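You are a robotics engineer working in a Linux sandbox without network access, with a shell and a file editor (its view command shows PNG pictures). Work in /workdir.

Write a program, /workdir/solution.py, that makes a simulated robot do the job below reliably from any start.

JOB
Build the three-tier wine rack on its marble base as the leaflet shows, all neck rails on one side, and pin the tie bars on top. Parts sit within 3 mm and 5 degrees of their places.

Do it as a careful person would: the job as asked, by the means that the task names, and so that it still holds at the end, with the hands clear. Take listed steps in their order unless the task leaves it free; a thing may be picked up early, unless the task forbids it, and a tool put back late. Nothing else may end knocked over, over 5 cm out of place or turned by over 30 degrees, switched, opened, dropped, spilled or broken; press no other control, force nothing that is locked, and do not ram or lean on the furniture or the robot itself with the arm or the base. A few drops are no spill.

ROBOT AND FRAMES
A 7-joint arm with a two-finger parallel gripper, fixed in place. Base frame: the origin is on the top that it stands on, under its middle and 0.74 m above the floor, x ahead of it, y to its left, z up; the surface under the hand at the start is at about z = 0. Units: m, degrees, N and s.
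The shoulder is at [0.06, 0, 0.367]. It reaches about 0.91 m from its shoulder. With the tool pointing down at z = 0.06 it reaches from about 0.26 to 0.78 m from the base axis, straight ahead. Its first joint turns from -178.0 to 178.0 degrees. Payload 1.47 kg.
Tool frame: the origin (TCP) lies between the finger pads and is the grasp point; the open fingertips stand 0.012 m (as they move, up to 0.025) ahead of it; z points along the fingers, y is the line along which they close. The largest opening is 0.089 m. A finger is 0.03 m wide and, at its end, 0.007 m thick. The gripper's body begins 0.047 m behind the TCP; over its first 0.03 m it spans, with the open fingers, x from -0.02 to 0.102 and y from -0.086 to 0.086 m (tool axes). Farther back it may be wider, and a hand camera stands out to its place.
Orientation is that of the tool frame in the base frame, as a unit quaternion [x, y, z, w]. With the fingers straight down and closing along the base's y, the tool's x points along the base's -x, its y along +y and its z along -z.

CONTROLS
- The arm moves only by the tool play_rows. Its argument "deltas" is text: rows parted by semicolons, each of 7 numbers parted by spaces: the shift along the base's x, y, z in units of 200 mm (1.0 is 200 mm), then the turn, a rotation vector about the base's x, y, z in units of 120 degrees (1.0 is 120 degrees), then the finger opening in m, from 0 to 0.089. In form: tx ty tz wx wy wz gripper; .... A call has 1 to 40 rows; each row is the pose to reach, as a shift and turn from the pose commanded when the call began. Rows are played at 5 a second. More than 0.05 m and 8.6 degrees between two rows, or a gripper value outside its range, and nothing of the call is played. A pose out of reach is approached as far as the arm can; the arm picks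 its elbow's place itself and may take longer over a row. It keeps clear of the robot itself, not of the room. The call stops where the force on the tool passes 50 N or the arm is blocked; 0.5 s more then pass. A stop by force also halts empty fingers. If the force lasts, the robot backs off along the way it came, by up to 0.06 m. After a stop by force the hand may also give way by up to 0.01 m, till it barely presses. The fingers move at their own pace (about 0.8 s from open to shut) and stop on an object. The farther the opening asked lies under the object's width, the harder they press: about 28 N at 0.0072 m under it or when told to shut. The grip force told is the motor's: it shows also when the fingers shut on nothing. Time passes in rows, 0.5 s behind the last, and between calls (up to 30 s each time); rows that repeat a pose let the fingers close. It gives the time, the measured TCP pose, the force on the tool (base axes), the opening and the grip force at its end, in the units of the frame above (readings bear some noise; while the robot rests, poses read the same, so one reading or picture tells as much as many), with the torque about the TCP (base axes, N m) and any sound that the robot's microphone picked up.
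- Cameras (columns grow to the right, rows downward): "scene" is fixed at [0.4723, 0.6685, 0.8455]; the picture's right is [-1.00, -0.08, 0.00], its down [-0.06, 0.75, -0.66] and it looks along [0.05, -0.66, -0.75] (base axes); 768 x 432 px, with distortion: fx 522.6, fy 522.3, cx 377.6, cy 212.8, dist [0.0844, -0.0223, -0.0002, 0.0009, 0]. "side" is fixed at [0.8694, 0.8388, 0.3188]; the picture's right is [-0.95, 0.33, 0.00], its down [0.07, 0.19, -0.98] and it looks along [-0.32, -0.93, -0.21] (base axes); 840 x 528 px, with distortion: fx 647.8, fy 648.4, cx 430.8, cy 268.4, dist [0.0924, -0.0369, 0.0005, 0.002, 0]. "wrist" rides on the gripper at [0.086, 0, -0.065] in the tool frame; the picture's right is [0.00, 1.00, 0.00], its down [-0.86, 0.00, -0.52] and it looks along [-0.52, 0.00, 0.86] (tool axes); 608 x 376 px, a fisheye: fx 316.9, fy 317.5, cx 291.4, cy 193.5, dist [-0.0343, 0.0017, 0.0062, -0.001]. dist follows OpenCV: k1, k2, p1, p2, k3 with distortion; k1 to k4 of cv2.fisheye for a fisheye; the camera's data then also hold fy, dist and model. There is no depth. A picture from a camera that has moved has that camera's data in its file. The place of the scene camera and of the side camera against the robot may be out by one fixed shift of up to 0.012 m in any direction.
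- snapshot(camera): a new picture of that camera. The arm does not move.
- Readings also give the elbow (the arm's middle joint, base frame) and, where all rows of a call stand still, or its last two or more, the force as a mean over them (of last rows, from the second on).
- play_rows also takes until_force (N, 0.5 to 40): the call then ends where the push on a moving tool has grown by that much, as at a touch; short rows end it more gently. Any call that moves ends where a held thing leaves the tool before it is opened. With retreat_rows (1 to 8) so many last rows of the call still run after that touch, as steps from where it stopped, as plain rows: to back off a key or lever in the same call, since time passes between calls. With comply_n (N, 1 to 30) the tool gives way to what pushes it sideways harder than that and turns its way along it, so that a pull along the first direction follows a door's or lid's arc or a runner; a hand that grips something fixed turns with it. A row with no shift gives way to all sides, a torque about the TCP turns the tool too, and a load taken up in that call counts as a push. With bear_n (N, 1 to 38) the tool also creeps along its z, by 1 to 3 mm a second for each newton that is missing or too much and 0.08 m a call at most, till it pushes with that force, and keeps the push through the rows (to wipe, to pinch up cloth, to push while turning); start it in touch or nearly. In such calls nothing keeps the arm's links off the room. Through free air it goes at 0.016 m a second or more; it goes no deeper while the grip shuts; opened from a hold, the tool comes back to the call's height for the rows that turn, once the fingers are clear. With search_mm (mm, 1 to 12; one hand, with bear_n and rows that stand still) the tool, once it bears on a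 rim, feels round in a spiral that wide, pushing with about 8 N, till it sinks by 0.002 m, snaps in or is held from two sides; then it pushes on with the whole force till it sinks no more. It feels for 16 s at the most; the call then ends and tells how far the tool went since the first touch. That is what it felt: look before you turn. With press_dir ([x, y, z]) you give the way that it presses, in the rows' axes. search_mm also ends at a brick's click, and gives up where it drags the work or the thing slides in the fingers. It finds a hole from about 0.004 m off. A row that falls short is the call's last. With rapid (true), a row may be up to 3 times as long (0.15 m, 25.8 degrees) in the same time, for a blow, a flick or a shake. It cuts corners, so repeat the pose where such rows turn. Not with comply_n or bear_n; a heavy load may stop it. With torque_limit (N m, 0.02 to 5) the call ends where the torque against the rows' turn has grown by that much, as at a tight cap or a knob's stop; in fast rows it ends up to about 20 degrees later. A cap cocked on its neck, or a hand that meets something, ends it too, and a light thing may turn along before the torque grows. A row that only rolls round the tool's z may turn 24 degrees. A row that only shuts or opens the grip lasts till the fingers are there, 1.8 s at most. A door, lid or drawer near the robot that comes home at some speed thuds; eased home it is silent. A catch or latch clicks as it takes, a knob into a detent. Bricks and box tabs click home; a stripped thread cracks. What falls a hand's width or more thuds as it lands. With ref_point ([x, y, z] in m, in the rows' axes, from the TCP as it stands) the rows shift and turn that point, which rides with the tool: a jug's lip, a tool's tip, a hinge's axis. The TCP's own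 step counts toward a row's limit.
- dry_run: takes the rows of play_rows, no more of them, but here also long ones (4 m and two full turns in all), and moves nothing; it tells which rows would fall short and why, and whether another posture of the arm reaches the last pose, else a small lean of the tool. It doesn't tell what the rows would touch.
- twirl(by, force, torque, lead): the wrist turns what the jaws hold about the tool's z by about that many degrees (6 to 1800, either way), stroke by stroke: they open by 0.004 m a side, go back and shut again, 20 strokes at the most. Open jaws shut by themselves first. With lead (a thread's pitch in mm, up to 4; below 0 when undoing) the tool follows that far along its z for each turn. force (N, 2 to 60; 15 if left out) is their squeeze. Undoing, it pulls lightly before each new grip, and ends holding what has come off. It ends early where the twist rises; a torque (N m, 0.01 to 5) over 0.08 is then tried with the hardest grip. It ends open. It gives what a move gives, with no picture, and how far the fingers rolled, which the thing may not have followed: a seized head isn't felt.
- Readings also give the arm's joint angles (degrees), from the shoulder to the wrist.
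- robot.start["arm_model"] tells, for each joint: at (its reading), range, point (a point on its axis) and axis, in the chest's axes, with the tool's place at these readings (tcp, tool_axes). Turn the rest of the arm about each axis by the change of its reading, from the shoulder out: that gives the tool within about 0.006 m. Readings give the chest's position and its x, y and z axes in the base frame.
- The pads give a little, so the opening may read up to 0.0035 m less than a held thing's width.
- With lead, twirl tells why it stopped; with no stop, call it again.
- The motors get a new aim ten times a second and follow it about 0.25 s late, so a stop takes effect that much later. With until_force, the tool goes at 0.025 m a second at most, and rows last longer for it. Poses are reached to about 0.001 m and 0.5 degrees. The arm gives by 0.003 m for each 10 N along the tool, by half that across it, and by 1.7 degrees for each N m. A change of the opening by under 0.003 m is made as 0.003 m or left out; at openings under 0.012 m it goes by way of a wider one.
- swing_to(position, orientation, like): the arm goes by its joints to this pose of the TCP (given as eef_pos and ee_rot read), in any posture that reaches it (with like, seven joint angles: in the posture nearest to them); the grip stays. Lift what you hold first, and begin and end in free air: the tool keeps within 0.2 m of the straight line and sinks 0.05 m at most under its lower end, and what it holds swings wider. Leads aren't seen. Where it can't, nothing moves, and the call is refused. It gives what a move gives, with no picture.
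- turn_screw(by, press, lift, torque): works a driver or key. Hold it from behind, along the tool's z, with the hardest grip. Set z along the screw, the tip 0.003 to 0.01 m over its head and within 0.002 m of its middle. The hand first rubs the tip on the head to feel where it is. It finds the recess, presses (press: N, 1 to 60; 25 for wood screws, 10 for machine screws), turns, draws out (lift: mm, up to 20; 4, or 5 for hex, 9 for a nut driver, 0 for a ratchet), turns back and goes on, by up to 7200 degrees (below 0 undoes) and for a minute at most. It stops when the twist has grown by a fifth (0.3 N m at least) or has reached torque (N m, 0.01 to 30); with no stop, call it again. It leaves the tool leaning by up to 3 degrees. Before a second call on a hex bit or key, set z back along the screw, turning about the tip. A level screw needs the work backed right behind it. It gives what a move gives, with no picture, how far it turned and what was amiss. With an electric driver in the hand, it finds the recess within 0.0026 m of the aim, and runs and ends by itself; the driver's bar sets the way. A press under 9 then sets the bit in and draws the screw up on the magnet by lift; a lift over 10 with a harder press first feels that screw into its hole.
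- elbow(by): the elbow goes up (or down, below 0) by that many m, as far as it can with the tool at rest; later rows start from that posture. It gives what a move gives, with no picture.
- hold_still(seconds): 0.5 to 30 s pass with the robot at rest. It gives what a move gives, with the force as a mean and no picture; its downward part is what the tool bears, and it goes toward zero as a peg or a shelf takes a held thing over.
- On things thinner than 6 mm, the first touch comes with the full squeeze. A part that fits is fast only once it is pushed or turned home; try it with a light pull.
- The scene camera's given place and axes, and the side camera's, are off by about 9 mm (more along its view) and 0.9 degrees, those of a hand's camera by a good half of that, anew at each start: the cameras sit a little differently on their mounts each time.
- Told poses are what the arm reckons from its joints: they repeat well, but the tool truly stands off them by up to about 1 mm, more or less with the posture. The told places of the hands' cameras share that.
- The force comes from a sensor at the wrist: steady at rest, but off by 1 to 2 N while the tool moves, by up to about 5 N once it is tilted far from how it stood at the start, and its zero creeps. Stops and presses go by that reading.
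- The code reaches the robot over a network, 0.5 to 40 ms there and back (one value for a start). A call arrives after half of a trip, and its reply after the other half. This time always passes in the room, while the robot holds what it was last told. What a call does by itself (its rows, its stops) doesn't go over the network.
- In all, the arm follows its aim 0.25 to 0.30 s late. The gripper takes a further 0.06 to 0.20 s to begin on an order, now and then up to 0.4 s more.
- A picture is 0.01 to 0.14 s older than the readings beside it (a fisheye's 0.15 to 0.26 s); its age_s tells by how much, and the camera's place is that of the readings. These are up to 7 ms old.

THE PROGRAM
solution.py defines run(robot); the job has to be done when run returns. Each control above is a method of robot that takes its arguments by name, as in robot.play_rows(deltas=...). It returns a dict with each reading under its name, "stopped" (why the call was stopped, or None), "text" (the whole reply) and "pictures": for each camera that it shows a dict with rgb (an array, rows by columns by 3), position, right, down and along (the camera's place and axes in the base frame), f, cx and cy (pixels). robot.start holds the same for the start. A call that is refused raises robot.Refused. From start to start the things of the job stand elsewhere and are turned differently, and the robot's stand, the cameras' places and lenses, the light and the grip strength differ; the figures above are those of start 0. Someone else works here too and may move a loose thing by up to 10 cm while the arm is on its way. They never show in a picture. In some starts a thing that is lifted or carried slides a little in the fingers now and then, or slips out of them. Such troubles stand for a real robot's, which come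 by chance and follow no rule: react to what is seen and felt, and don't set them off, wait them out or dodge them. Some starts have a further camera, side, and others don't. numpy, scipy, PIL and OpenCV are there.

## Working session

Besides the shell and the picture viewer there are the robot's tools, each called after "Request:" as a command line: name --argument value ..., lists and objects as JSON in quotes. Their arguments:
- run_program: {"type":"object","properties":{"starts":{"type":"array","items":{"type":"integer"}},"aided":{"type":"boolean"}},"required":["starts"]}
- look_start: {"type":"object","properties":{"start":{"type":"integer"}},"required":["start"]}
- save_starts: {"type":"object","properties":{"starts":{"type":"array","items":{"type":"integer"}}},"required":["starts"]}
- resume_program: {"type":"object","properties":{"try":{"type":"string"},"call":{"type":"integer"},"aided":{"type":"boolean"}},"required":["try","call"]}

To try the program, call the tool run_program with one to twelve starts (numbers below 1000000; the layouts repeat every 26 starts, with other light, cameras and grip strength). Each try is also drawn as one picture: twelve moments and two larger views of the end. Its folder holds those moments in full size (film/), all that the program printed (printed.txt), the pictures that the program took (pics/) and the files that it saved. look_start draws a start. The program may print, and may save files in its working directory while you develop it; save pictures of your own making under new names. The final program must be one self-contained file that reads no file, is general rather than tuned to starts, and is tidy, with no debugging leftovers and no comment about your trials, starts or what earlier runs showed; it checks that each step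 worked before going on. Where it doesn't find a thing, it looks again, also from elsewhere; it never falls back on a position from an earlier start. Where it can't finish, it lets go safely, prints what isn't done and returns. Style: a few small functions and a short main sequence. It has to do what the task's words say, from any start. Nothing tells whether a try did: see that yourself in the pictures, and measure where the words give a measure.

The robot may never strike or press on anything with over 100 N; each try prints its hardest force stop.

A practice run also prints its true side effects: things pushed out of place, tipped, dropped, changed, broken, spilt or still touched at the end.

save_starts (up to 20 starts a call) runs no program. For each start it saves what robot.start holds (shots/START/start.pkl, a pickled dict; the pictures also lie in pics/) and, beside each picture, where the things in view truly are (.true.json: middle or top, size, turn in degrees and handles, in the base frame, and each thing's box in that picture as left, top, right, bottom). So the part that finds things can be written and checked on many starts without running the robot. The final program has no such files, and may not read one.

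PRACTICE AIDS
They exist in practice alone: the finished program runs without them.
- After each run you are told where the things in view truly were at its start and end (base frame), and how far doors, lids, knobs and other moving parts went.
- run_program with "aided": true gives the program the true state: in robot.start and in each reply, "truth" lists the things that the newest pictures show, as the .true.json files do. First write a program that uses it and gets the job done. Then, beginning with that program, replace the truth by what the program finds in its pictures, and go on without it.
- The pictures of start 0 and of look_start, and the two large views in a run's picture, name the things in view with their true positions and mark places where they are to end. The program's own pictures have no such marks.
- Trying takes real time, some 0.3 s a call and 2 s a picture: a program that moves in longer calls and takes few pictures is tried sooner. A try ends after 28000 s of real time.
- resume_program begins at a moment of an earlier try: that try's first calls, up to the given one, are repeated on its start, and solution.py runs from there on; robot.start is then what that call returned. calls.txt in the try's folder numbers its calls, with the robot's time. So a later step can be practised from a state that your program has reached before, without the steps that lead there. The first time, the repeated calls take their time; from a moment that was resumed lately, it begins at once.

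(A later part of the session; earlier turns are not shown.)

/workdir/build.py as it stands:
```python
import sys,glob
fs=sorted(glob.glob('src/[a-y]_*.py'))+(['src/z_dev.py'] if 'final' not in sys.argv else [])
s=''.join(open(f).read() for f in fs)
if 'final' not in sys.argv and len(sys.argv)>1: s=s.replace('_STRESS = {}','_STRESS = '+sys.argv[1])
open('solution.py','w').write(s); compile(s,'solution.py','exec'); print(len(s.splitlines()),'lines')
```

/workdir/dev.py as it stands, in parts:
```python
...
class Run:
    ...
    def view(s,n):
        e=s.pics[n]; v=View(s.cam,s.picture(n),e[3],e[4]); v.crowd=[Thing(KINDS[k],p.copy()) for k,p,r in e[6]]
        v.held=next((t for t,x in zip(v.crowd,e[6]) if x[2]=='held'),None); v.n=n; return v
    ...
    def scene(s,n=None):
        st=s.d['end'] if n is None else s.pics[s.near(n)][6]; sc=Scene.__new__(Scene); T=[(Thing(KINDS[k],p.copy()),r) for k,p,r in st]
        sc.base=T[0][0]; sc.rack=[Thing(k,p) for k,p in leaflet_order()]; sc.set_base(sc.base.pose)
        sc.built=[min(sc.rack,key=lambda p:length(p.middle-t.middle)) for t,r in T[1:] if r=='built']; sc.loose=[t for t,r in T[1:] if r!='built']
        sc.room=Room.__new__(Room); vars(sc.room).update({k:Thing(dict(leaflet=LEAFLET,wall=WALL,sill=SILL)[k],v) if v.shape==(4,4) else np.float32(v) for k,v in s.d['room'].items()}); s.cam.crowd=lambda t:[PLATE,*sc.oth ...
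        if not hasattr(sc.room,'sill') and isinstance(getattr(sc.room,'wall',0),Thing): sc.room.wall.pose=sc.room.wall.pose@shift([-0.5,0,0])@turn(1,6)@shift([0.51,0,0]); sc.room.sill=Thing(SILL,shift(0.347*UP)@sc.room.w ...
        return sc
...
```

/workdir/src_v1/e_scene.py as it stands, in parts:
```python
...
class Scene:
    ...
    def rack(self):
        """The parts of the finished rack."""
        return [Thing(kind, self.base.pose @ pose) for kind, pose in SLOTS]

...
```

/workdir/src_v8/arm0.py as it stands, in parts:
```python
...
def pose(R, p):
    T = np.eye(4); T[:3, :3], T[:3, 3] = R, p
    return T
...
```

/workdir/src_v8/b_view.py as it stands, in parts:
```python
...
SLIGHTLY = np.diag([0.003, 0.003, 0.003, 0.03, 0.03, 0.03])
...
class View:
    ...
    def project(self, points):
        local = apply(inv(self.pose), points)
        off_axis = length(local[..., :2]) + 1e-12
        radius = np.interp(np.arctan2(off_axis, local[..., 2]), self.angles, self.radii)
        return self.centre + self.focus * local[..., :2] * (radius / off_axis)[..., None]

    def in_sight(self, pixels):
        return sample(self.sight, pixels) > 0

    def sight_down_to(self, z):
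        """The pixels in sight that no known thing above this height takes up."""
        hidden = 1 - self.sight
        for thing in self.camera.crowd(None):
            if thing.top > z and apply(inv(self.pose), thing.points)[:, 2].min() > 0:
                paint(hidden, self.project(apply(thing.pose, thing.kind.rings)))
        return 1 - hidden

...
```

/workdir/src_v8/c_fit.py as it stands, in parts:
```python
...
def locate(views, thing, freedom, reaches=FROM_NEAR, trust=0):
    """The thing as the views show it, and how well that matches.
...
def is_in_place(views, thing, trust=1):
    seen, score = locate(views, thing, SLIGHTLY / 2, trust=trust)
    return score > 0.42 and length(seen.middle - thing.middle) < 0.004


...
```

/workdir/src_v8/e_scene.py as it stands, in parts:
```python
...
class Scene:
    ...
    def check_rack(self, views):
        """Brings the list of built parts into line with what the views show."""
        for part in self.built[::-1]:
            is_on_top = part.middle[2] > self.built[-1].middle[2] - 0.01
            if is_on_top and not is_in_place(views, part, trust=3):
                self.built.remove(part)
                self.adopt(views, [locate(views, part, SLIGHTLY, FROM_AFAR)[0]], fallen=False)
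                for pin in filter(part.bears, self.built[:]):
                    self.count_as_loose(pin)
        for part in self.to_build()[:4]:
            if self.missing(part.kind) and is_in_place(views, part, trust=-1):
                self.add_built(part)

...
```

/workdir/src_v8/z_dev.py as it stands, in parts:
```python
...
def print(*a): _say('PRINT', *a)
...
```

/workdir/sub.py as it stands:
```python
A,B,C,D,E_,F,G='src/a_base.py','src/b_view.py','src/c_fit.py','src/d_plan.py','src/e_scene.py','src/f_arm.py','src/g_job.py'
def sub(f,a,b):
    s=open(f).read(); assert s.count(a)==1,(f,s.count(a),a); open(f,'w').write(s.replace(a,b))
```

View /workdir/v/a.png

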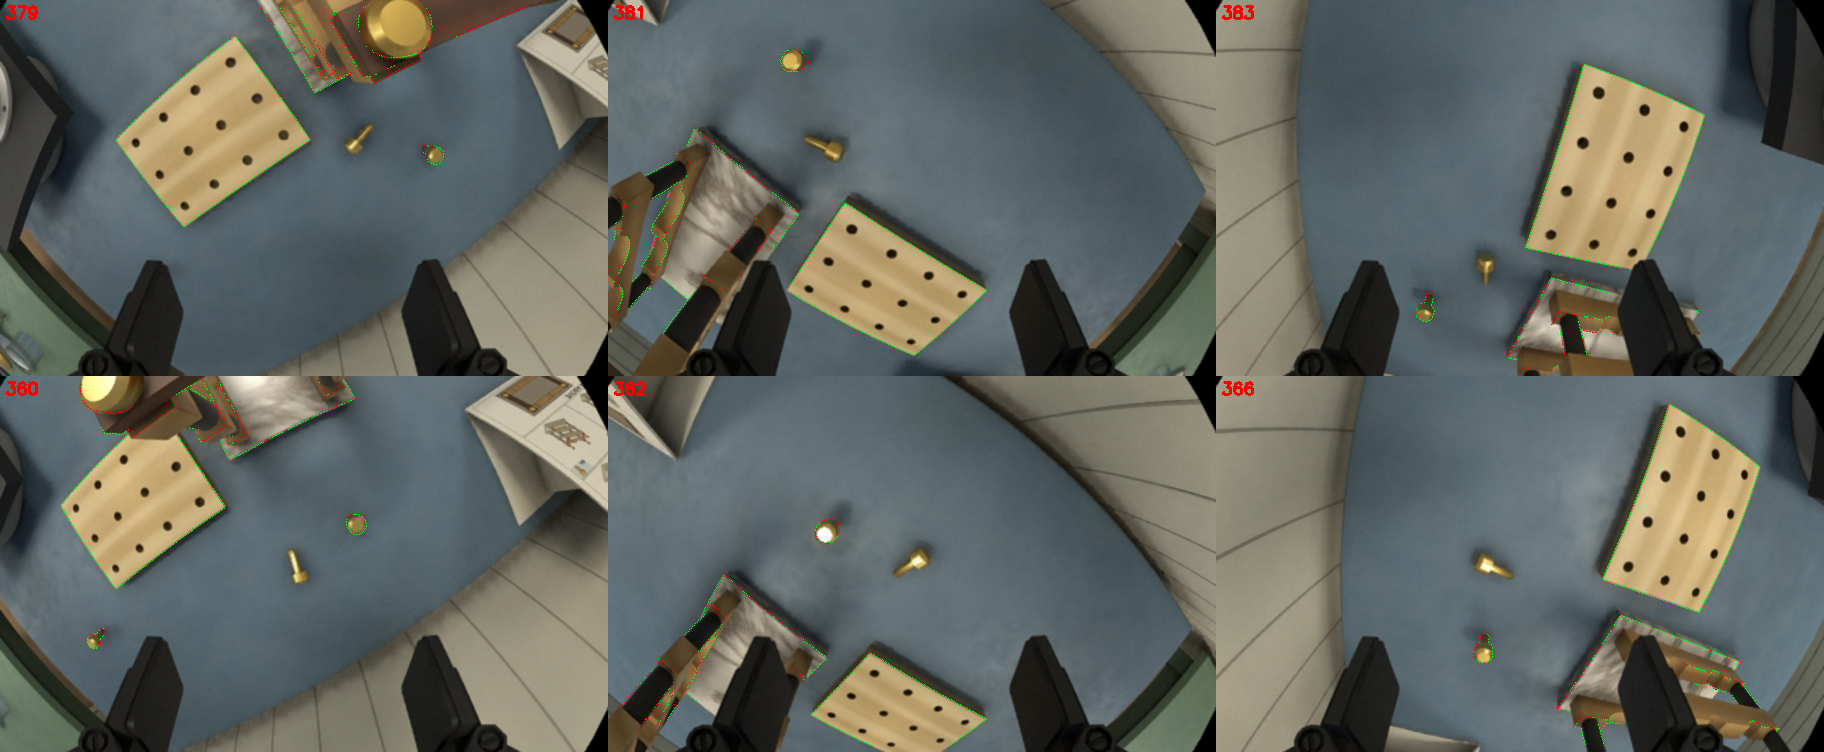

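```bash
cd /workdir && python3 - <<'E'
from sub import *
sub(B,"""    def sight_down_to(self, z):
""","""    def shows(self, place):
        return self.in_sight(self.project([place]))[0]

    def sight_down_to(self, z):
""")
sub(E_,"""            if is_on_top and not is_in_place(views, part, trust=3):
""","""            is_shown = any(view.shows(part.middle) for view in views)
            if is_on_top and is_shown and not is_in_place(views, part, trust=3):
""")
E
python3 - <<'E'
from dev import *
for s in range(334,346):
    r=Run(s); ns=sorted(r.pics)[-3:]; sc=r.scene(); V=[r.view(n) for n in ns]; out=[]
    for p in sc.rack[14:]:
        seen,score=locate(V,p,SLIGHTLY); d=(seen.middle-p.middle)@sc.base.pose[:3,:3]*1000
        out.append('%d:%4.1f %4.1f %4.1f'%(sum(v.shows(p.middle) for v in V),*d))
    print(s,' | '.join(out))
E
```

```text
334 3:-0.2 -0.4  0.8 | 3:-0.2 -0.1 -0.3 | 2:-1.0  0.2 -0.0 | 3:-0.1 -0.7  0.7 | 2:-1.0 -0.8  0.8 | 3:-0.4  0.7  0.8
335 3:-0.2 -0.4 -0.1 | 3: 1.3 -0.0  0.8 | 3:-0.4 -0.2  0.3 | 2:-0.5  0.2 -0.1 | 3: 0.7  0.4  0.7 | 3:-0.1 -0.6  0.6
336 3:-0.2  0.1  0.8 | 3:-0.3  0.2  0.2 | 2:-1.5 -0.3 -0.3 | 3:-0.5  0.3  0.1 | 2:-0.7  0.3  0.4 | 3:-1.2  0.7  0.7
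337 3:-0.6  0.2  0.6 | 3:-0.4  0.3  0.3 | 3:-0.8  0.1 -0.2 | 3:-0.6  0.4  0.7 | 3:-0.4  0.5  0.8 | 3:-0.5  0.5  0.9
338 3:-0.3  0.1 -0.1 | 3: 1.0  0.3  0.8 | 3: 0.0  1.0  0.8 | 3:-0.6  0.1 -0.9 | 3: 0.4 -0.1  0.9 | 3:-0.2 -0.5  0.3
339 3: 0.2 -0.2  1.3 | 3: 0.5  0.1  0.6 | 1: 1.1  0.9  0.3 | 3: 0.5 -0.5  1.1 | 2: 0.6  1.0 -0.4 | 3: 0.4 -0.6  1.5
340 3:-0.5  0.5  0.5 | 3:-0.1  0.2  0.4 | 3:-0.4  0.1  0.9 | 3:-1.0  0.4 -0.0 | 3:-0.7 -0.5  0.4 | 2: 0.3 -0.5 -0.2
341 3: 0.3  0.9  0.6 | 3:-0.4 -0.1  1.1 | 3: 0.6  1.0  1.6 | 2: 0.5 -0.1  0.5 | 3: 0.4 -0.6  0.7 | 3: 0.9 -0.5 -0.4
342 3: 0.4 -0.4  0.2 | 3: 0.0 -0.5  0.5 | 3:-0.8  0.2 -1.1 | 3: 0.1 -0.3 -0.9 | 3:-0.1  0.1  0.9 | 3: 0.2 -0.7  0.8
343 3: 0.3 -1.2  0.9 | 3:-0.3 -0.1  0.6 | 3:-0.1 -0.1  1.1 | 2:-0.5 -0.7 -0.6 | 3: 0.1  0.1  1.1 | 2:-1.4  0.1  0.0
344 3: 0.0  0.7  0.1 | 3: 0.4 -0.6  0.4 | 3: 0.5  0.3  0.9 | 3:-0.7  0.4 -0.7 | 3: 0.2 -0.3  0.3 | 3: 0.3  0.4  1.1
345 3:-0.7 -0.6 -0.1 | 3:-0.6 -0.4  0.2 | 3:-0.8  0.3  0.5 | 3:-0.6 -0.6 -0.0 | 3:-0.8  0.2  0.4 | 2: 0.3 -0.6 -0.1
```

```bash
cd /workdir && python3 build.py final && cp -r src src_v9 && md5sum solution.py && awk 'length>120' solution.py | wc -l && grep -nE "open\(|pickle|_STRESS|TEST|truth" solution.py; tail -c 300 solution.py; grep -n "#" solution.py | cut -c1-150
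```

```text
1550 lines
e214be8f0ba512a1b9477ead5caffe02  solution.py
0
ason:
        with suppress(Setback):
            if builder.arm.load:
                builder.free_hand()
        left = [part.kind.name for part in builder.scene.to_build()] if builder.scene else ['everything']
        print(f'Not done, because {reason}. Still to be fitted: {", ".join(left)}.')


40:# ---------------------------------------------------------------- frames
80:# ---------------------------------------------------------------- the parts
178:# ---------------------------------------------------------------- pictures
180:# A finger's inner and outer face at each z of the tool frame, in mm.
183:# The gamma and the colour mixes that fall most sharply at the edge of each material.
189:FROM_NEAR, FROM_AFAR = (8, 5, 3, 2), (16, 12, 8, 5, 3, 2, 2)  # how many pixels off each round of a fit looks for edges
462:# ---------------------------------------------------------------- reach and clearance
668:# ---------------------------------------------------------------- grasps
681:    grip: np.ndarray  # the tool in the thing's frame
683:    swerve: list  # the corners of the hand's way in and out, from the grasp
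844:# ---------------------------------------------------------------- what is where
1070:# ---------------------------------------------------------------- the arm
1171:# ---------------------------------------------------------------- looking round
1173:NEAR_RING, FAR_RING = (0.40, 0.38, 12), (0.52, 0.40, 42)  # the tool's radius, height and outward lean
1174:WRIST_RING, SHOULDER_RING = (0.46, 0.45, 45), (0.42, 0.50, -10)  # where these joints swing round with little sway
1175:DRAWN_IN, REACHING_OUT = (-24, 0, 135, 0, 57, 0), (-17, 0, 130, 0, 36, 0)  # joints 2 to 7, with the elbow up
1313:# ---------------------------------------------------------------- building
1315:FEEL_ROUND = ((0, 0), (0, 0), (0, 2.5), (0, -2.5), (0, 5), (0, -5), (2.5, 0), (-2.5, 0))  # mm across and along the pads
1316:PRESS = np.array([-0.0006, 0, -0.002])  # outward, sideways, up: the arm yields outward as it presses down
1317:PUSH = {PIN: 6}  # N; a pin that is pushed harder onto a rim swings away between the pads
```

Request:
run_program --starts '[346,347,348,349,350,351,352,353,354,355,356,357]'

```text
start 346: the program ran to its end; ended at 1119 s after 528 calls; force stops 0; side effects: none; picture: runs/031_start346/film.png
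truly, at the start (base frame, m): marble base middle [0.488, -0.07, 0.018], turned 102.0 degrees; neck rail middle [0.768, -0.004, 0.02], turned -173.0 degrees; belly rail middle [0.773, -0.157, 0.02], turned -170.0 degrees; rack post middle [0.366, -0.224, 0.053], turned -168.0 degrees; rack post middle [0.315, -0.235, 0.053], turned -168.0 degrees; rack post middle [0.264, -0.245, 0.053], turned -168.0 degrees; rack post middle [0.213, -0.255, 0.053], turned -168.0 degrees; neck rail middle [0.79, -0.092, 0.02], turned -164.0 degrees; belly rail middle [0.801, -0.216, 0.02], turned -171.0 degrees; rack post middle [0.376, -0.275, 0.053], turned -168.0 degrees; rack post middle [0.325, -0.285, 0.053], turned -168.0 degrees; rack post middle [0.274, -0.296, 0.053], turned -168.0 degrees; rack post middle [0.223, -0.306, 0.053], turned -168.0 degrees; neck rail middle [0.706, 0.135, 0.02], turned -144.0 degrees; belly rail middle [0.768, -0.281, 0.02], turned -175.0 degrees; tie bar middle [0.267, 0.002, 0.007], turned -68.0 degrees
truly, at the end (base frame, m): marble base middle [0.488, -0.07, 0.018], turned 102.0 degrees; neck rail middle [0.433, -0.081, 0.244], turned 102.0 degrees; belly rail middle [0.541, -0.058, 0.04], turned 102.0 degrees; rack post middle [0.563, -0.158, 0.091], turned -153.0 degrees; rack post middle [0.519, 0.041, 0.091], turned -123.0 degrees; rack post middle [0.412, 0.018, 0.193], turned -138.0 degrees; rack post middle [0.52, 0.041, 0.193], turned -90.0 degrees; neck rail middle [0.434, -0.082, 0.142], turned 102.0 degrees; belly rail middle [0.541, -0.058, 0.142], turned 102.0 degrees; rack post middle [0.454, -0.181, 0.091], turned -153.0 degrees; rack post middle [0.413, 0.018, 0.091], turned -137.0 degrees; rack post middle [0.454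, -0.181, 0.193], turned -153.0 degrees; rack post middle [0.563, -0.158, 0.193], turned -121.0 degrees; neck rail middle [0.434, -0.082, 0.04], turned 102.0 degrees; belly rail middle [0.541, -0.059, 0.244], turned -78.0 degrees; tie bar middle [0.466, 0.03, 0.271], turned 13.0 degrees
Setback: the neck rail could not be gripped.
Setback: the pin slipped out of the fingers.
The wine rack is built and pinned.

start 347: the program ran to its end; ended at 896 s after 435 calls; force stops 0; side effects: none; picture: runs/031_start347/film.png
truly, at the start (base frame, m): marble base middle [0.549, 0.076, 0.018], turned -12.0 degrees; neck rail middle [0.342, 0.329, 0.02], turned 22.0 degrees; belly rail middle [0.721, 0.28, 0.02], turned -131.0 degrees; rack post middle [0.419, -0.095, 0.053], turned -128.0 degrees; rack post middle [0.387, -0.136, 0.053], turned -128.0 degrees; rack post middle [0.355, -0.177, 0.053], turned -128.0 degrees; rack post middle [0.323, -0.218, 0.053], turned -128.0 degrees; neck rail middle [0.609, 0.388, 0.02], turned -106.0 degrees; belly rail middle [0.818, 0.299, 0.02], turned 53.0 degrees; rack post middle [0.46, -0.128, 0.053], turned -128.0 degrees; rack post middle [0.428, -0.168, 0.053], turned -128.0 degrees; rack post middle [0.396, -0.209, 0.053], turned -128.0 degrees; rack post middle [0.364, -0.25, 0.053], turned -128.0 degrees; neck rail middle [0.699, 0.342, 0.02], turned -135.0 degrees; belly rail middle [0.827, 0.217, 0.02], turned -122.0 degrees; tie bar middle [0.201, 0.032, 0.007], turned 132.0 degrees
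truly, at the end (base frame, m): marble base middle [0.549, 0.076, 0.018], turned -12.0 degrees; neck rail middle [0.538, 0.022, 0.142], turned -12.0 degrees; belly rail middle [0.562, 0.129, 0.04], turned 168.0 degrees; rack post middle [0.661, 0.108, 0.091], turned -117.0 degrees; rack post middle [0.462, 0.15, 0.091], turned -117.0 degrees; rack post middle [0.438, 0.043, 0.193], turned -133.0 degrees; rack post middle [0.461, 0.151, 0.193], turned -72.0 degrees; neck rail middle [0.538, 0.022, 0.04], turned 168.0 degrees; belly rail middle [0.561, 0.129, 0.142], turned -12.0 degrees; rack post middle [0.637, 0.0, 0.091], turned -132.0 degrees; rack post middle [0.439, 0.044, 0.091], turned -132.0 degrees; rack post middle [0.637, 0.0, 0.193], turned -133.0 degrees; rack post middle [0.661, 0.108, 0.193], turned -73.0 degrees; neck rail middle [0.537, 0.022, 0.244], turned 168.0 degrees; belly rail middle [0.561, 0.129, 0.244], turned 167.0 degrees; tie bar middle [0.649, 0.054, 0.271], turned -102.0 degrees
The wine rack is built and pinned.

start 348: the program ran to its end; ended at 910 s after 457 calls; force stops 0; side effects: none; picture: runs/031_start348/film.png
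truly, at the start (base frame, m): marble base middle [0.496, -0.146, 0.018], turned 112.0 degrees; neck rail middle [0.616, 0.114, 0.02], turned 30.0 degrees; belly rail middle [0.794, -0.211, 0.02], turned -171.0 degrees; rack post middle [0.35, -0.289, 0.053], turned -175.0 degrees; rack post middle [0.298, -0.293, 0.053], turned -175.0 degrees; rack post middle [0.246, -0.298, 0.053], turned -175.0 degrees; rack post middle [0.194, -0.302, 0.053], turned -175.0 degrees; neck rail middle [0.804, -0.037, 0.02], turned -163.0 degrees; belly rail middle [0.85, -0.242, 0.02], turned -170.0 degrees; rack post middle [0.354, -0.34, 0.053], turned -175.0 degrees; rack post middle [0.303, -0.345, 0.053], turned -175.0 degrees; rack post middle [0.251, -0.35, 0.053], turned -175.0 degrees; rack post middle [0.199, -0.354, 0.053], turned -175.0 degrees; neck rail middle [0.814, -0.125, 0.02], turned 174.0 degrees; belly rail middle [0.701, -0.329, 0.02], turned 16.0 degrees; tie bar middle [0.276, -0.077, 0.007], turned -171.0 degrees
truly, at the end (base frame, m): marble base middle [0.496, -0.146, 0.018], turned 112.0 degrees; neck rail middle [0.445, -0.166, 0.04], turned -68.0 degrees; belly rail middle [0.547, -0.125, 0.142], turned 112.0 degrees; rack post middle [0.585, -0.22, 0.091], turned -158.0 degrees; rack post middle [0.508, -0.031, 0.091], turned -143.0 degrees; rack post middle [0.407, -0.072, 0.193], turned -144.0 degrees; rack post middle [0.509, -0.031, 0.193], turned -107.0 degrees; neck rail middle [0.445, -0.166, 0.142], turned 112.0 degrees; belly rail middle [0.547, -0.126, 0.244], turned 112.0 degrees; rack post middle [0.482, -0.261, 0.091], turned -174.0 degrees; rack post middle [0.408, -0.071, 0.091], turned -143.0 degrees; rack post middle [0.482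, -0.261, 0.193], turned -173.0 degrees; rack post middle [0.585, -0.22, 0.193], turned -127.0 degrees; neck rail middle [0.445, -0.166, 0.244], turned 112.0 degrees; belly rail middle [0.547, -0.125, 0.04], turned -68.0 degrees; tie bar middle [0.458, -0.051, 0.271], turned -158.0 degrees
Setback: the neck rail slipped out of the fingers.
The wine rack is built and pinned.

start 349: the program ran to its end; ended at 923 s after 446 calls; force stops 0; side effects: none; picture: runs/031_start349/film.png
truly, at the start (base frame, m): marble base middle [0.403, -0.124, 0.018], turned 2.0 degrees; neck rail middle [0.729, -0.034, 0.02], turned 44.0 degrees; belly rail middle [0.752, -0.288, 0.02], turned -180.0 degrees; rack post middle [0.256, -0.438, 0.053], turned 167.0 degrees; rack post middle [0.205, -0.426, 0.053], turned 167.0 degrees; rack post middle [0.155, -0.414, 0.053], turned 167.0 degrees; rack post middle [0.104, -0.402, 0.053], turned 167.0 degrees; neck rail middle [0.738, -0.168, 0.02], turned 176.0 degrees; belly rail middle [0.716, -0.338, 0.02], turned -175.0 degrees; rack post middle [0.244, -0.488, 0.053], turned 167.0 degrees; rack post middle [0.193, -0.476, 0.053], turned 167.0 degrees; rack post middle [0.143, -0.465, 0.053], turned 167.0 degrees; rack post middle [0.092, -0.453, 0.053], turned 167.0 degrees; neck rail middle [0.692, -0.241, 0.02], turned -177.0 degrees; belly rail middle [0.788, -0.411, 0.02], turned 172.0 degrees; tie bar middle [0.137, -0.152, 0.007], turned 173.0 degrees
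truly, at the end (base frame, m): marble base middle [0.403, -0.124, 0.018], turned 2.0 degrees; neck rail middle [0.401, -0.069, 0.04], turned 2.0 degrees; belly rail middle [0.405, -0.179, 0.04], turned -178.0 degrees; rack post middle [0.303, -0.182, 0.091], turned -178.0 degrees; rack post middle [0.503, -0.065, 0.091], turned -148.0 degrees; rack post middle [0.3, -0.072, 0.193], turned -148.0 degrees; rack post middle [0.304, -0.183, 0.193], turned -148.0 degrees; neck rail middle [0.402, -0.069, 0.244], turned -178.0 degrees; belly rail middle [0.406, -0.178, 0.244], turned -178.0 degrees; rack post middle [0.3, -0.073, 0.091], turned -148.0 degrees; rack post middle [0.508, -0.175, 0.091], turned -163.0 degrees; rack post middle [0.503, -0.065, 0.193], turned -147.0 degrees; rack post middle [0.507, -0.175, 0.193], turned -128.0 degrees; neck rail middle [0.402, -0.069, 0.142], turned -178.0 degrees; belly rail middle [0.405, -0.179, 0.142], turned -178.0 degrees; tie bar middle [0.302, -0.128, 0.271], turned 93.0 degrees
Setback: the belly rail slipped out of the fingers.
The wine rack is built and pinned.

start 350: the program ran to its end; ended at 963 s after 466 calls; force stops 0; side effects: none; picture: runs/031_start350/film.png
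truly, at the start (base frame, m): marble base middle [0.468, -0.126, 0.018], turned -172.0 degrees; neck rail middle [0.715, 0.039, 0.02], turned -16.0 degrees; belly rail middle [0.769, -0.163, 0.02], turned -175.0 degrees; rack post middle [0.287, -0.297, 0.053], turned -154.0 degrees; rack post middle [0.241, -0.32, 0.053], turned -154.0 degrees; rack post middle [0.194, -0.343, 0.053], turned -154.0 degrees; rack post middle [0.147, -0.366, 0.053], turned -154.0 degrees; neck rail middle [0.789, -0.058, 0.02], turned -176.0 degrees; belly rail middle [0.776, -0.226, 0.02], turned 180.0 degrees; rack post middle [0.31, -0.343, 0.053], turned -154.0 degrees; rack post middle [0.264, -0.366, 0.053], turned -154.0 degrees; rack post middle [0.217, -0.389, 0.053], turned -154.0 degrees; rack post middle [0.171, -0.413, 0.053], turned -154.0 degrees; neck rail middle [0.789, -0.105, 0.02], turned -172.0 degrees; belly rail middle [0.684, -0.309, 0.02], turned 2.0 degrees; tie bar middle [0.353, 0.049, 0.007], turned -113.0 degrees
truly, at the end (base frame, m): marble base middle [0.468, -0.126, 0.018], turned -172.0 degrees; neck rail middle [0.461, -0.072, 0.244], turned 8.0 degrees; belly rail middle [0.476, -0.181, 0.04], turned -173.0 degrees; rack post middle [0.577, -0.168, 0.091], turned -158.0 degrees; rack post middle [0.576, -0.167, 0.193], turned -112.0 degrees; rack post middle [0.563, -0.059, 0.193], turned -53.0 degrees; rack post middle [0.562, -0.059, 0.091], turned -52.0 degrees; neck rail middle [0.461, -0.072, 0.142], turned -173.0 degrees; belly rail middle [0.476, -0.181, 0.244], turned -172.0 degrees; rack post middle [0.374, -0.193, 0.091], turned -173.0 degrees; rack post middle [0.375, -0.194, 0.193], turned -118.0 degrees; rack post middle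 [0.36, -0.085, 0.193], turned -68.0 degrees; rack post middle [0.36, -0.085, 0.091], turned -67.0 degrees; neck rail middle [0.461, -0.072, 0.04], turned -172.0 degrees; belly rail middle [0.476, -0.181, 0.142], turned 8.0 degrees; tie bar middle [0.569, -0.113, 0.271], turned 98.0 degrees
Setback: the pin slipped out of the fingers.
The wine rack is built and pinned.

start 351: the program ran to its end; ended at 851 s after 428 calls; force stops 0; side effects: none; picture: runs/031_start351/film.png
truly, at the start (base frame, m): marble base middle [0.425, -0.038, 0.018], turned 86.0 degrees; neck rail middle [0.676, -0.078, 0.02], turned 10.0 degrees; belly rail middle [0.769, -0.248, 0.02], turned -175.0 degrees; rack post middle [0.35, -0.31, 0.053], turned -174.0 degrees; rack post middle [0.298, -0.315, 0.053], turned -174.0 degrees; rack post middle [0.246, -0.321, 0.053], turned -174.0 degrees; rack post middle [0.194, -0.327, 0.053], turned -174.0 degrees; neck rail middle [0.751, -0.131, 0.02], turned -171.0 degrees; belly rail middle [0.508, -0.354, 0.02], turned 135.0 degrees; rack post middle [0.355, -0.361, 0.053], turned -174.0 degrees; rack post middle [0.304, -0.367, 0.053], turned -174.0 degrees; rack post middle [0.252, -0.373, 0.053], turned -174.0 degrees; rack post middle [0.2, -0.378, 0.053], turned -174.0 degrees; neck rail middle [0.751, -0.18, 0.02], turned -175.0 degrees; belly rail middle [0.797, -0.33, 0.02], turned -169.0 degrees; tie bar middle [0.25, -0.042, 0.007], turned 131.0 degrees
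truly, at the end (base frame, m): marble base middle [0.425, -0.038, 0.018], turned 86.0 degrees; neck rail middle [0.37, -0.033, 0.04], turned -94.0 degrees; belly rail middle [0.48, -0.042, 0.04], turned 86.0 degrees; rack post middle [0.364, -0.135, 0.091], turned -154.0 degrees; rack post middle [0.488, 0.06, 0.091], turned -124.0 degrees; rack post middle [0.378, 0.068, 0.193], turned -124.0 degrees; rack post middle [0.488, 0.06, 0.193], turned -93.0 degrees; neck rail middle [0.371, -0.033, 0.142], turned 86.0 degrees; belly rail middle [0.48, -0.041, 0.142], turned 86.0 degrees; rack post middle [0.472, -0.144, 0.091], turned -154.0 degrees; rack post middle [0.378, 0.068, 0.091], turned -124.0 degrees; rack post middle [0.364, -0.134, 0.193], turned -153.0 degrees; rack post middle [0.473, -0.143, 0.193], turned -124.0 degrees; neck rail middle [0.371, -0.033, 0.244], turned 86.0 degrees; belly rail middle [0.48, -0.041, 0.244], turned 86.0 degrees; tie bar middle [0.418, -0.14, 0.271], turned 176.0 degrees
The wine rack is built and pinned.

start 352: the program ran to its end; ended at 969 s after 459 calls; force stops 0; side effects: none; picture: runs/031_start352/film.png
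truly, at the start (base frame, m): marble base middle [0.414, -0.256, 0.018], turned 179.0 degrees; neck rail middle [0.598, -0.019, 0.02], turned 157.0 degrees; belly rail middle [0.399, -0.426, 0.02], turned -19.0 degrees; rack post middle [0.225, -0.348, 0.053], turned 179.0 degrees; rack post middle [0.173, -0.347, 0.053], turned 179.0 degrees; rack post middle [0.121, -0.346, 0.053], turned 179.0 degrees; rack post middle [0.069, -0.345, 0.053], turned 179.0 degrees; neck rail middle [0.717, -0.158, 0.02], turned 163.0 degrees; belly rail middle [0.661, -0.396, 0.02], turned 173.0 degrees; rack post middle [0.224, -0.4, 0.053], turned 179.0 degrees; rack post middle [0.172, -0.399, 0.053], turned 179.0 degrees; rack post middle [0.12, -0.398, 0.053], turned 179.0 degrees; rack post middle [0.068, -0.396, 0.053], turned 179.0 degrees; neck rail middle [0.725, -0.327, 0.02], turned -171.0 degrees; belly rail middle [0.697, -0.454, 0.02], turned -178.0 degrees; tie bar middle [0.126, -0.185, 0.007], turned 155.0 degrees
truly, at the end (base frame, m): marble base middle [0.414, -0.256, 0.018], turned 179.0 degrees; neck rail middle [0.416, -0.2, 0.244], turned 179.0 degrees; belly rail middle [0.414, -0.311, 0.142], turned -1.0 degrees; rack post middle [0.312, -0.309, 0.091], turned 179.0 degrees; rack post middle [0.516, -0.313, 0.091], turned -166.0 degrees; rack post middle [0.518, -0.202, 0.193], turned -166.0 degrees; rack post middle [0.516, -0.312, 0.193], turned -130.0 degrees; neck rail middle [0.416, -0.201, 0.142], turned 179.0 degrees; belly rail middle [0.414, -0.311, 0.04], turned 179.0 degrees; rack post middle [0.314, -0.199, 0.091], turned -167.0 degrees; rack post middle [0.518, -0.202, 0.091], turned -166.0 degrees; rack post middle [0.314, -0.199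, 0.193], turned -167.0 degrees; rack post middle [0.311, -0.309, 0.193], turned -136.0 degrees; neck rail middle [0.416, -0.201, 0.04], turned 179.0 degrees; belly rail middle [0.414, -0.31, 0.244], turned -1.0 degrees; tie bar middle [0.518, -0.257, 0.271], turned 89.0 degrees
Setback: the pin slipped out of the fingers.
The wine rack is built and pinned.

start 353: the program ran to its end; ended at 837 s after 416 calls; force stops 0; side effects: none; picture: runs/031_start353/film.png
truly, at the start (base frame, m): marble base middle [0.483, -0.059, 0.018], turned 81.0 degrees; neck rail middle [0.74, 0.013, 0.02], turned 177.0 degrees; belly rail middle [0.847, -0.22, 0.02], turned 175.0 degrees; rack post middle [0.34, -0.292, 0.053], turned -177.0 degrees; rack post middle [0.288, -0.295, 0.053], turned -177.0 degrees; rack post middle [0.236, -0.298, 0.053], turned -177.0 degrees; rack post middle [0.184, -0.301, 0.053], turned -177.0 degrees; neck rail middle [0.726, -0.138, 0.02], turned -162.0 degrees; belly rail middle [0.811, -0.357, 0.02], turned -173.0 degrees; rack post middle [0.343, -0.344, 0.053], turned -177.0 degrees; rack post middle [0.291, -0.347, 0.053], turned -177.0 degrees; rack post middle [0.239, -0.35, 0.053], turned -177.0 degrees; rack post middle [0.187, -0.353, 0.053], turned -177.0 degrees; neck rail middle [0.529, -0.316, 0.02], turned 28.0 degrees; belly rail middle [0.509, -0.506, 0.02], turned 147.0 degrees; tie bar middle [0.299, -0.084, 0.007], turned -43.0 degrees
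truly, at the end (base frame, m): marble base middle [0.483, -0.059, 0.018], turned 81.0 degrees; neck rail middle [0.429, -0.05, 0.04], turned -99.0 degrees; belly rail middle [0.537, -0.067, 0.04], turned -99.0 degrees; rack post middle [0.522, -0.167, 0.091], turned -158.0 degrees; rack post middle [0.553, 0.034, 0.091], turned -128.0 degrees; rack post middle [0.445, 0.05, 0.193], turned -129.0 degrees; rack post middle [0.553, 0.034, 0.193], turned -99.0 degrees; neck rail middle [0.429, -0.05, 0.142], turned -99.0 degrees; belly rail middle [0.538, -0.067, 0.244], turned 82.0 degrees; rack post middle [0.414, -0.152, 0.091], turned -158.0 degrees; rack post middle [0.445, 0.05, 0.091], turned -129.0 degrees; rack post middle [0.414, -0.151, 0.193], turned -159.0 degrees; rack post middle [0.523, -0.167, 0.193], turned -129.0 degrees; neck rail middle [0.43, -0.05, 0.244], turned 81.0 degrees; belly rail middle [0.538, -0.066, 0.142], turned -99.0 degrees; tie bar middle [0.468, -0.159, 0.271], turned -8.0 degrees
The wine rack is built and pinned.

start 354: the program ran to its end; ended at 846 s after 408 calls; force stops 0; side effects: none; picture: runs/031_start354/film.png
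truly, at the start (base frame, m): marble base middle [0.463, -0.253, 0.018], turned 174.0 degrees; neck rail middle [0.737, -0.171, 0.02], turned 172.0 degrees; belly rail middle [0.739, -0.305, 0.02], turned -179.0 degrees; rack post middle [0.288, -0.312, 0.053], turned 176.0 degrees; rack post middle [0.236, -0.309, 0.053], turned 176.0 degrees; rack post middle [0.185, -0.306, 0.053], turned 176.0 degrees; rack post middle [0.133, -0.303, 0.053], turned 176.0 degrees; neck rail middle [0.612, -0.006, 0.02], turned 16.0 degrees; belly rail middle [0.761, -0.373, 0.02], turned 169.0 degrees; rack post middle [0.285, -0.364, 0.053], turned 176.0 degrees; rack post middle [0.233, -0.361, 0.053], turned 176.0 degrees; rack post middle [0.181, -0.358, 0.053], turned 176.0 degrees; rack post middle [0.129, -0.355, 0.053], turned 176.0 degrees; neck rail middle [0.825, -0.237, 0.02], turned -1.0 degrees; belly rail middle [0.749, -0.427, 0.02], turned 176.0 degrees; tie bar middle [0.22, -0.52, 0.007], turned 171.0 degrees
truly, at the end (base frame, m): marble base middle [0.463, -0.253, 0.018], turned 174.0 degrees; neck rail middle [0.458, -0.308, 0.142], turned 174.0 degrees; belly rail middle [0.47, -0.198, 0.04], turned 174.0 degrees; rack post middle [0.559, -0.318, 0.091], turned -171.0 degrees; rack post middle [0.369, -0.188, 0.091], turned -171.0 degrees; rack post middle [0.356, -0.297, 0.193], turned 174.0 degrees; rack post middle [0.368, -0.189, 0.193], turned -141.0 degrees; neck rail middle [0.457, -0.307, 0.244], turned -6.0 degrees; belly rail middle [0.469, -0.198, 0.142], turned 174.0 degrees; rack post middle [0.571, -0.209, 0.091], turned -156.0 degrees; rack post middle [0.357, -0.298, 0.091], turned 174.0 degrees; rack post middle [0.559, -0.318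, 0.193], turned -171.0 degrees; rack post middle [0.57, -0.208, 0.193], turned -125.0 degrees; neck rail middle [0.458, -0.308, 0.04], turned -6.0 degrees; belly rail middle [0.469, -0.198, 0.244], turned 174.0 degrees; tie bar middle [0.565, -0.264, 0.271], turned 84.0 degrees
The wine rack is built and pinned.

start 355: the program ran to its end; ended at 969 s after 469 calls; force stops 0; side effects: none; picture: runs/031_start355/film.png
truly, at the start (base frame, m): marble base middle [0.451, -0.104, 0.018], turned -85.0 degrees; neck rail middle [0.765, 0.068, 0.02], turned 9.0 degrees; belly rail middle [0.847, -0.261, 0.02], turned -168.0 degrees; rack post middle [0.334, -0.303, 0.053], turned -174.0 degrees; rack post middle [0.283, -0.309, 0.053], turned -174.0 degrees; rack post middle [0.231, -0.315, 0.053], turned -174.0 degrees; rack post middle [0.179, -0.321, 0.053], turned -174.0 degrees; neck rail middle [0.814, -0.067, 0.02], turned 172.0 degrees; belly rail middle [0.581, -0.408, 0.02], turned 85.0 degrees; rack post middle [0.34, -0.355, 0.053], turned -174.0 degrees; rack post middle [0.288, -0.361, 0.053], turned -174.0 degrees; rack post middle [0.237, -0.367, 0.053], turned -174.0 degrees; rack post middle [0.185, -0.372, 0.053], turned -174.0 degrees; neck rail middle [0.838, -0.161, 0.02], turned -178.0 degrees; belly rail middle [0.762, -0.332, 0.02], turned -177.0 degrees; tie bar middle [0.624, -0.101, 0.007], turned 99.0 degrees
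truly, at the end (base frame, m): marble base middle [0.451, -0.104, 0.018], turned -85.0 degrees; neck rail middle [0.397, -0.109, 0.04], turned -85.0 degrees; belly rail middle [0.506, -0.1, 0.244], turned 95.0 degrees; rack post middle [0.405, -0.211, 0.091], turned -160.0 degrees; rack post middle [0.498, 0.002, 0.091], turned -130.0 degrees; rack post middle [0.388, -0.008, 0.193], turned -131.0 degrees; rack post middle [0.497, 0.002, 0.193], turned -100.0 degrees; neck rail middle [0.396, -0.109, 0.244], turned 95.0 degrees; belly rail middle [0.506, -0.099, 0.142], turned 95.0 degrees; rack post middle [0.514, -0.202, 0.091], turned -160.0 degrees; rack post middle [0.388, -0.008, 0.091], turned -130.0 degrees; rack post middle [0.405, -0.211, 0.193], turned -160.0 degrees; rack post middle [0.515, -0.201, 0.193], turned -130.0 degrees; neck rail middle [0.397, -0.11, 0.142], turned 95.0 degrees; belly rail middle [0.506, -0.1, 0.04], turned 95.0 degrees; tie bar middle [0.459, -0.206, 0.271], turned -175.0 degrees
Setback: the tie bar could not be gripped.
The wine rack is built and pinned.

start 356: the program ran to its end; ended at 810 s after 387 calls; force stops 0; side effects: none; picture: runs/031_start356/film.png
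truly, at the start (base frame, m): marble base middle [0.453, -0.459, 0.018], turned -84.0 degrees; neck rail middle [0.724, -0.147, 0.02], turned 18.0 degrees; belly rail middle [0.793, -0.28, 0.02], turned 179.0 degrees; rack post middle [0.309, -0.258, 0.053], turned 177.0 degrees; rack post middle [0.257, -0.255, 0.053], turned 177.0 degrees; rack post middle [0.205, -0.253, 0.053], turned 177.0 degrees; rack post middle [0.153, -0.25, 0.053], turned 177.0 degrees; neck rail middle [0.547, -0.092, 0.02], turned -99.0 degrees; belly rail middle [0.761, -0.32, 0.02], turned 180.0 degrees; rack post middle [0.306, -0.31, 0.053], turned 177.0 degrees; rack post middle [0.254, -0.307, 0.053], turned 177.0 degrees; rack post middle [0.202, -0.305, 0.053], turned 177.0 degrees; rack post middle [0.15, -0.302, 0.053], turned 177.0 degrees; neck rail middle [0.717, -0.234, 0.02], turned -179.0 degrees; belly rail middle [0.699, -0.371, 0.02], turned -2.0 degrees; tie bar middle [0.294, -0.062, 0.007], turned 93.0 degrees
truly, at the end (base frame, m): marble base middle [0.453, -0.459, 0.018], turned -84.0 degrees; neck rail middle [0.398, -0.464, 0.04], turned -84.0 degrees; belly rail middle [0.507, -0.453, 0.244], turned 96.0 degrees; rack post middle [0.518, -0.554, 0.091], turned -99.0 degrees; rack post middle [0.497, -0.351, 0.091], turned -174.0 degrees; rack post middle [0.517, -0.554, 0.193], turned 126.0 degrees; rack post middle [0.496, -0.351, 0.193], turned -159.0 degrees; neck rail middle [0.398, -0.465, 0.142], turned -84.0 degrees; belly rail middle [0.507, -0.453, 0.142], turned 96.0 degrees; rack post middle [0.409, -0.566, 0.091], turned -159.0 degrees; rack post middle [0.387, -0.363, 0.091], turned 171.0 degrees; rack post middle [0.408, -0.566, 0.193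], turned -144.0 degrees; rack post middle [0.386, -0.363, 0.193], turned -159.0 degrees; neck rail middle [0.398, -0.464, 0.244], turned 96.0 degrees; belly rail middle [0.507, -0.453, 0.04], turned -84.0 degrees; tie bar middle [0.462, -0.56, 0.271], turned 6.0 degrees
The wine rack is built and pinned.

start 357: the program ran to its end; ended at 928 s after 398 calls; force stops 0; side effects: none; picture: runs/031_start357/film.png
truly, at the start (base frame, m): marble base middle [0.448, -0.448, 0.018], turned 15.0 degrees; neck rail middle [0.544, 0.126, 0.02], turned -136.0 degrees; belly rail middle [0.729, -0.144, 0.02], turned -176.0 degrees; rack post middle [0.32, -0.241, 0.053], turned -173.0 degrees; rack post middle [0.269, -0.248, 0.053], turned -173.0 degrees; rack post middle [0.217, -0.254, 0.053], turned -173.0 degrees; rack post middle [0.165, -0.261, 0.053], turned -173.0 degrees; neck rail middle [0.762, 0.009, 0.02], turned -177.0 degrees; belly rail middle [0.785, -0.191, 0.02], turned -171.0 degrees; rack post middle [0.327, -0.293, 0.053], turned -173.0 degrees; rack post middle [0.275, -0.299, 0.053], turned -173.0 degrees; rack post middle [0.224, -0.306, 0.053], turned -173.0 degrees; rack post middle [0.172, -0.313, 0.053], turned -173.0 degrees; neck rail middle [0.706, -0.066, 0.02], turned -171.0 degrees; belly rail middle [0.813, -0.245, 0.02], turned -166.0 degrees; tie bar middle [0.396, -0.028, 0.007], turned -83.0 degrees
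truly, at the end (base frame, m): marble base middle [0.448, -0.448, 0.018], turned 15.0 degrees; neck rail middle [0.433, -0.396, 0.142], turned -165.0 degrees; belly rail middle [0.462, -0.501, 0.04], turned -165.0 degrees; rack post middle [0.362, -0.527, 0.091], turned -134.0 degrees; rack post middle [0.532, -0.37, 0.091], turned 180.0 degrees; rack post middle [0.363, -0.528, 0.193], turned -105.0 degrees; rack post middle [0.559, -0.475, 0.193], turned -30.0 degrees; neck rail middle [0.434, -0.395, 0.244], turned -165.0 degrees; belly rail middle [0.461, -0.502, 0.244], turned 15.0 degrees; rack post middle [0.334, -0.421, 0.091], turned 164.0 degrees; rack post middle [0.559, -0.475, 0.091], turned -150.0 degrees; rack post middle [0.335, -0.421, 0.193], turned 165.0 degrees; rack post middle [0.531, -0.369, 0.193], turned -150.0 degrees; neck rail middle [0.434, -0.396, 0.04], turned -165.0 degrees; belly rail middle [0.461, -0.502, 0.142], turned -165.0 degrees; tie bar middle [0.545, -0.422, 0.271], turned -76.0 degrees
Setback: the belly rail could not be gripped.
The wine rack is built and pinned.
```

```bash
cd /workdir && ls runs/031_start346 runs/031_start346/film; ls runs/031_start346/pics | tail -4; cat runs/031_start346/pics/$(ls runs/031_start346/pics | grep json | tail -1) | head -c 600; echo; tail -3 runs/031_start346/calls.txt | cut -c1-200; python3 - <<'E'
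import glob,cv2,numpy as np
ims=[]
for s in range(346,358):
    f=sorted(glob.glob(f'/workdir/runs/031_start{s}/pics/*wrist*.png')+glob.glob(f'/workdir/runs/031_start{s}/pics/*wrist*.jpg'))[-2]
    im=cv2.resize(cv2.imread(f),(456,282),interpolation=cv2.INTER_AREA); cv2.putText(im,str(s)+' '+f.split('/')[-1][:3],(2,18),0,0.6,(0,0,255),2); ims.append(im)
cv2.imwrite('/workdir/v/end031.png',np.vstack([np.hstack(ims[i:i+4]) for i in (0,4,8)]))
E
```

```text
runs/031_start346:
calls.txt
film
film.png
pics
printed.txt
solution.py

runs/031_start346/film:
00_0s.png
01_22s.png
02_81s.png
03_117s.png
04_152s.png
05_255s.png
06_343s.png
07_476s.png
08_591s.png
09_730s.png
10_1052s.png
11_1119s.png
575_wrist.json
575_wrist.png
577_wrist.json
577_wrist.png
{"position": [0.4647, 0.051, 0.4994], "right": [0.9831, 0.1832, -0.0038], "down": [0.1723, -0.9167, 0.3605], "along": [0.0626, -0.355, -0.9328], "f": 316.9, "cx": 291.4, "cy": 193.5, "fy": 317.5, "dist": [-0.0343, 0.0017, 0.0062, -0.001], "model": "fisheye", "age_s": 0.215}
526 1115.0 s snapshot
527 1119.4 s play_rows
528 1119.4 s snapshot
```

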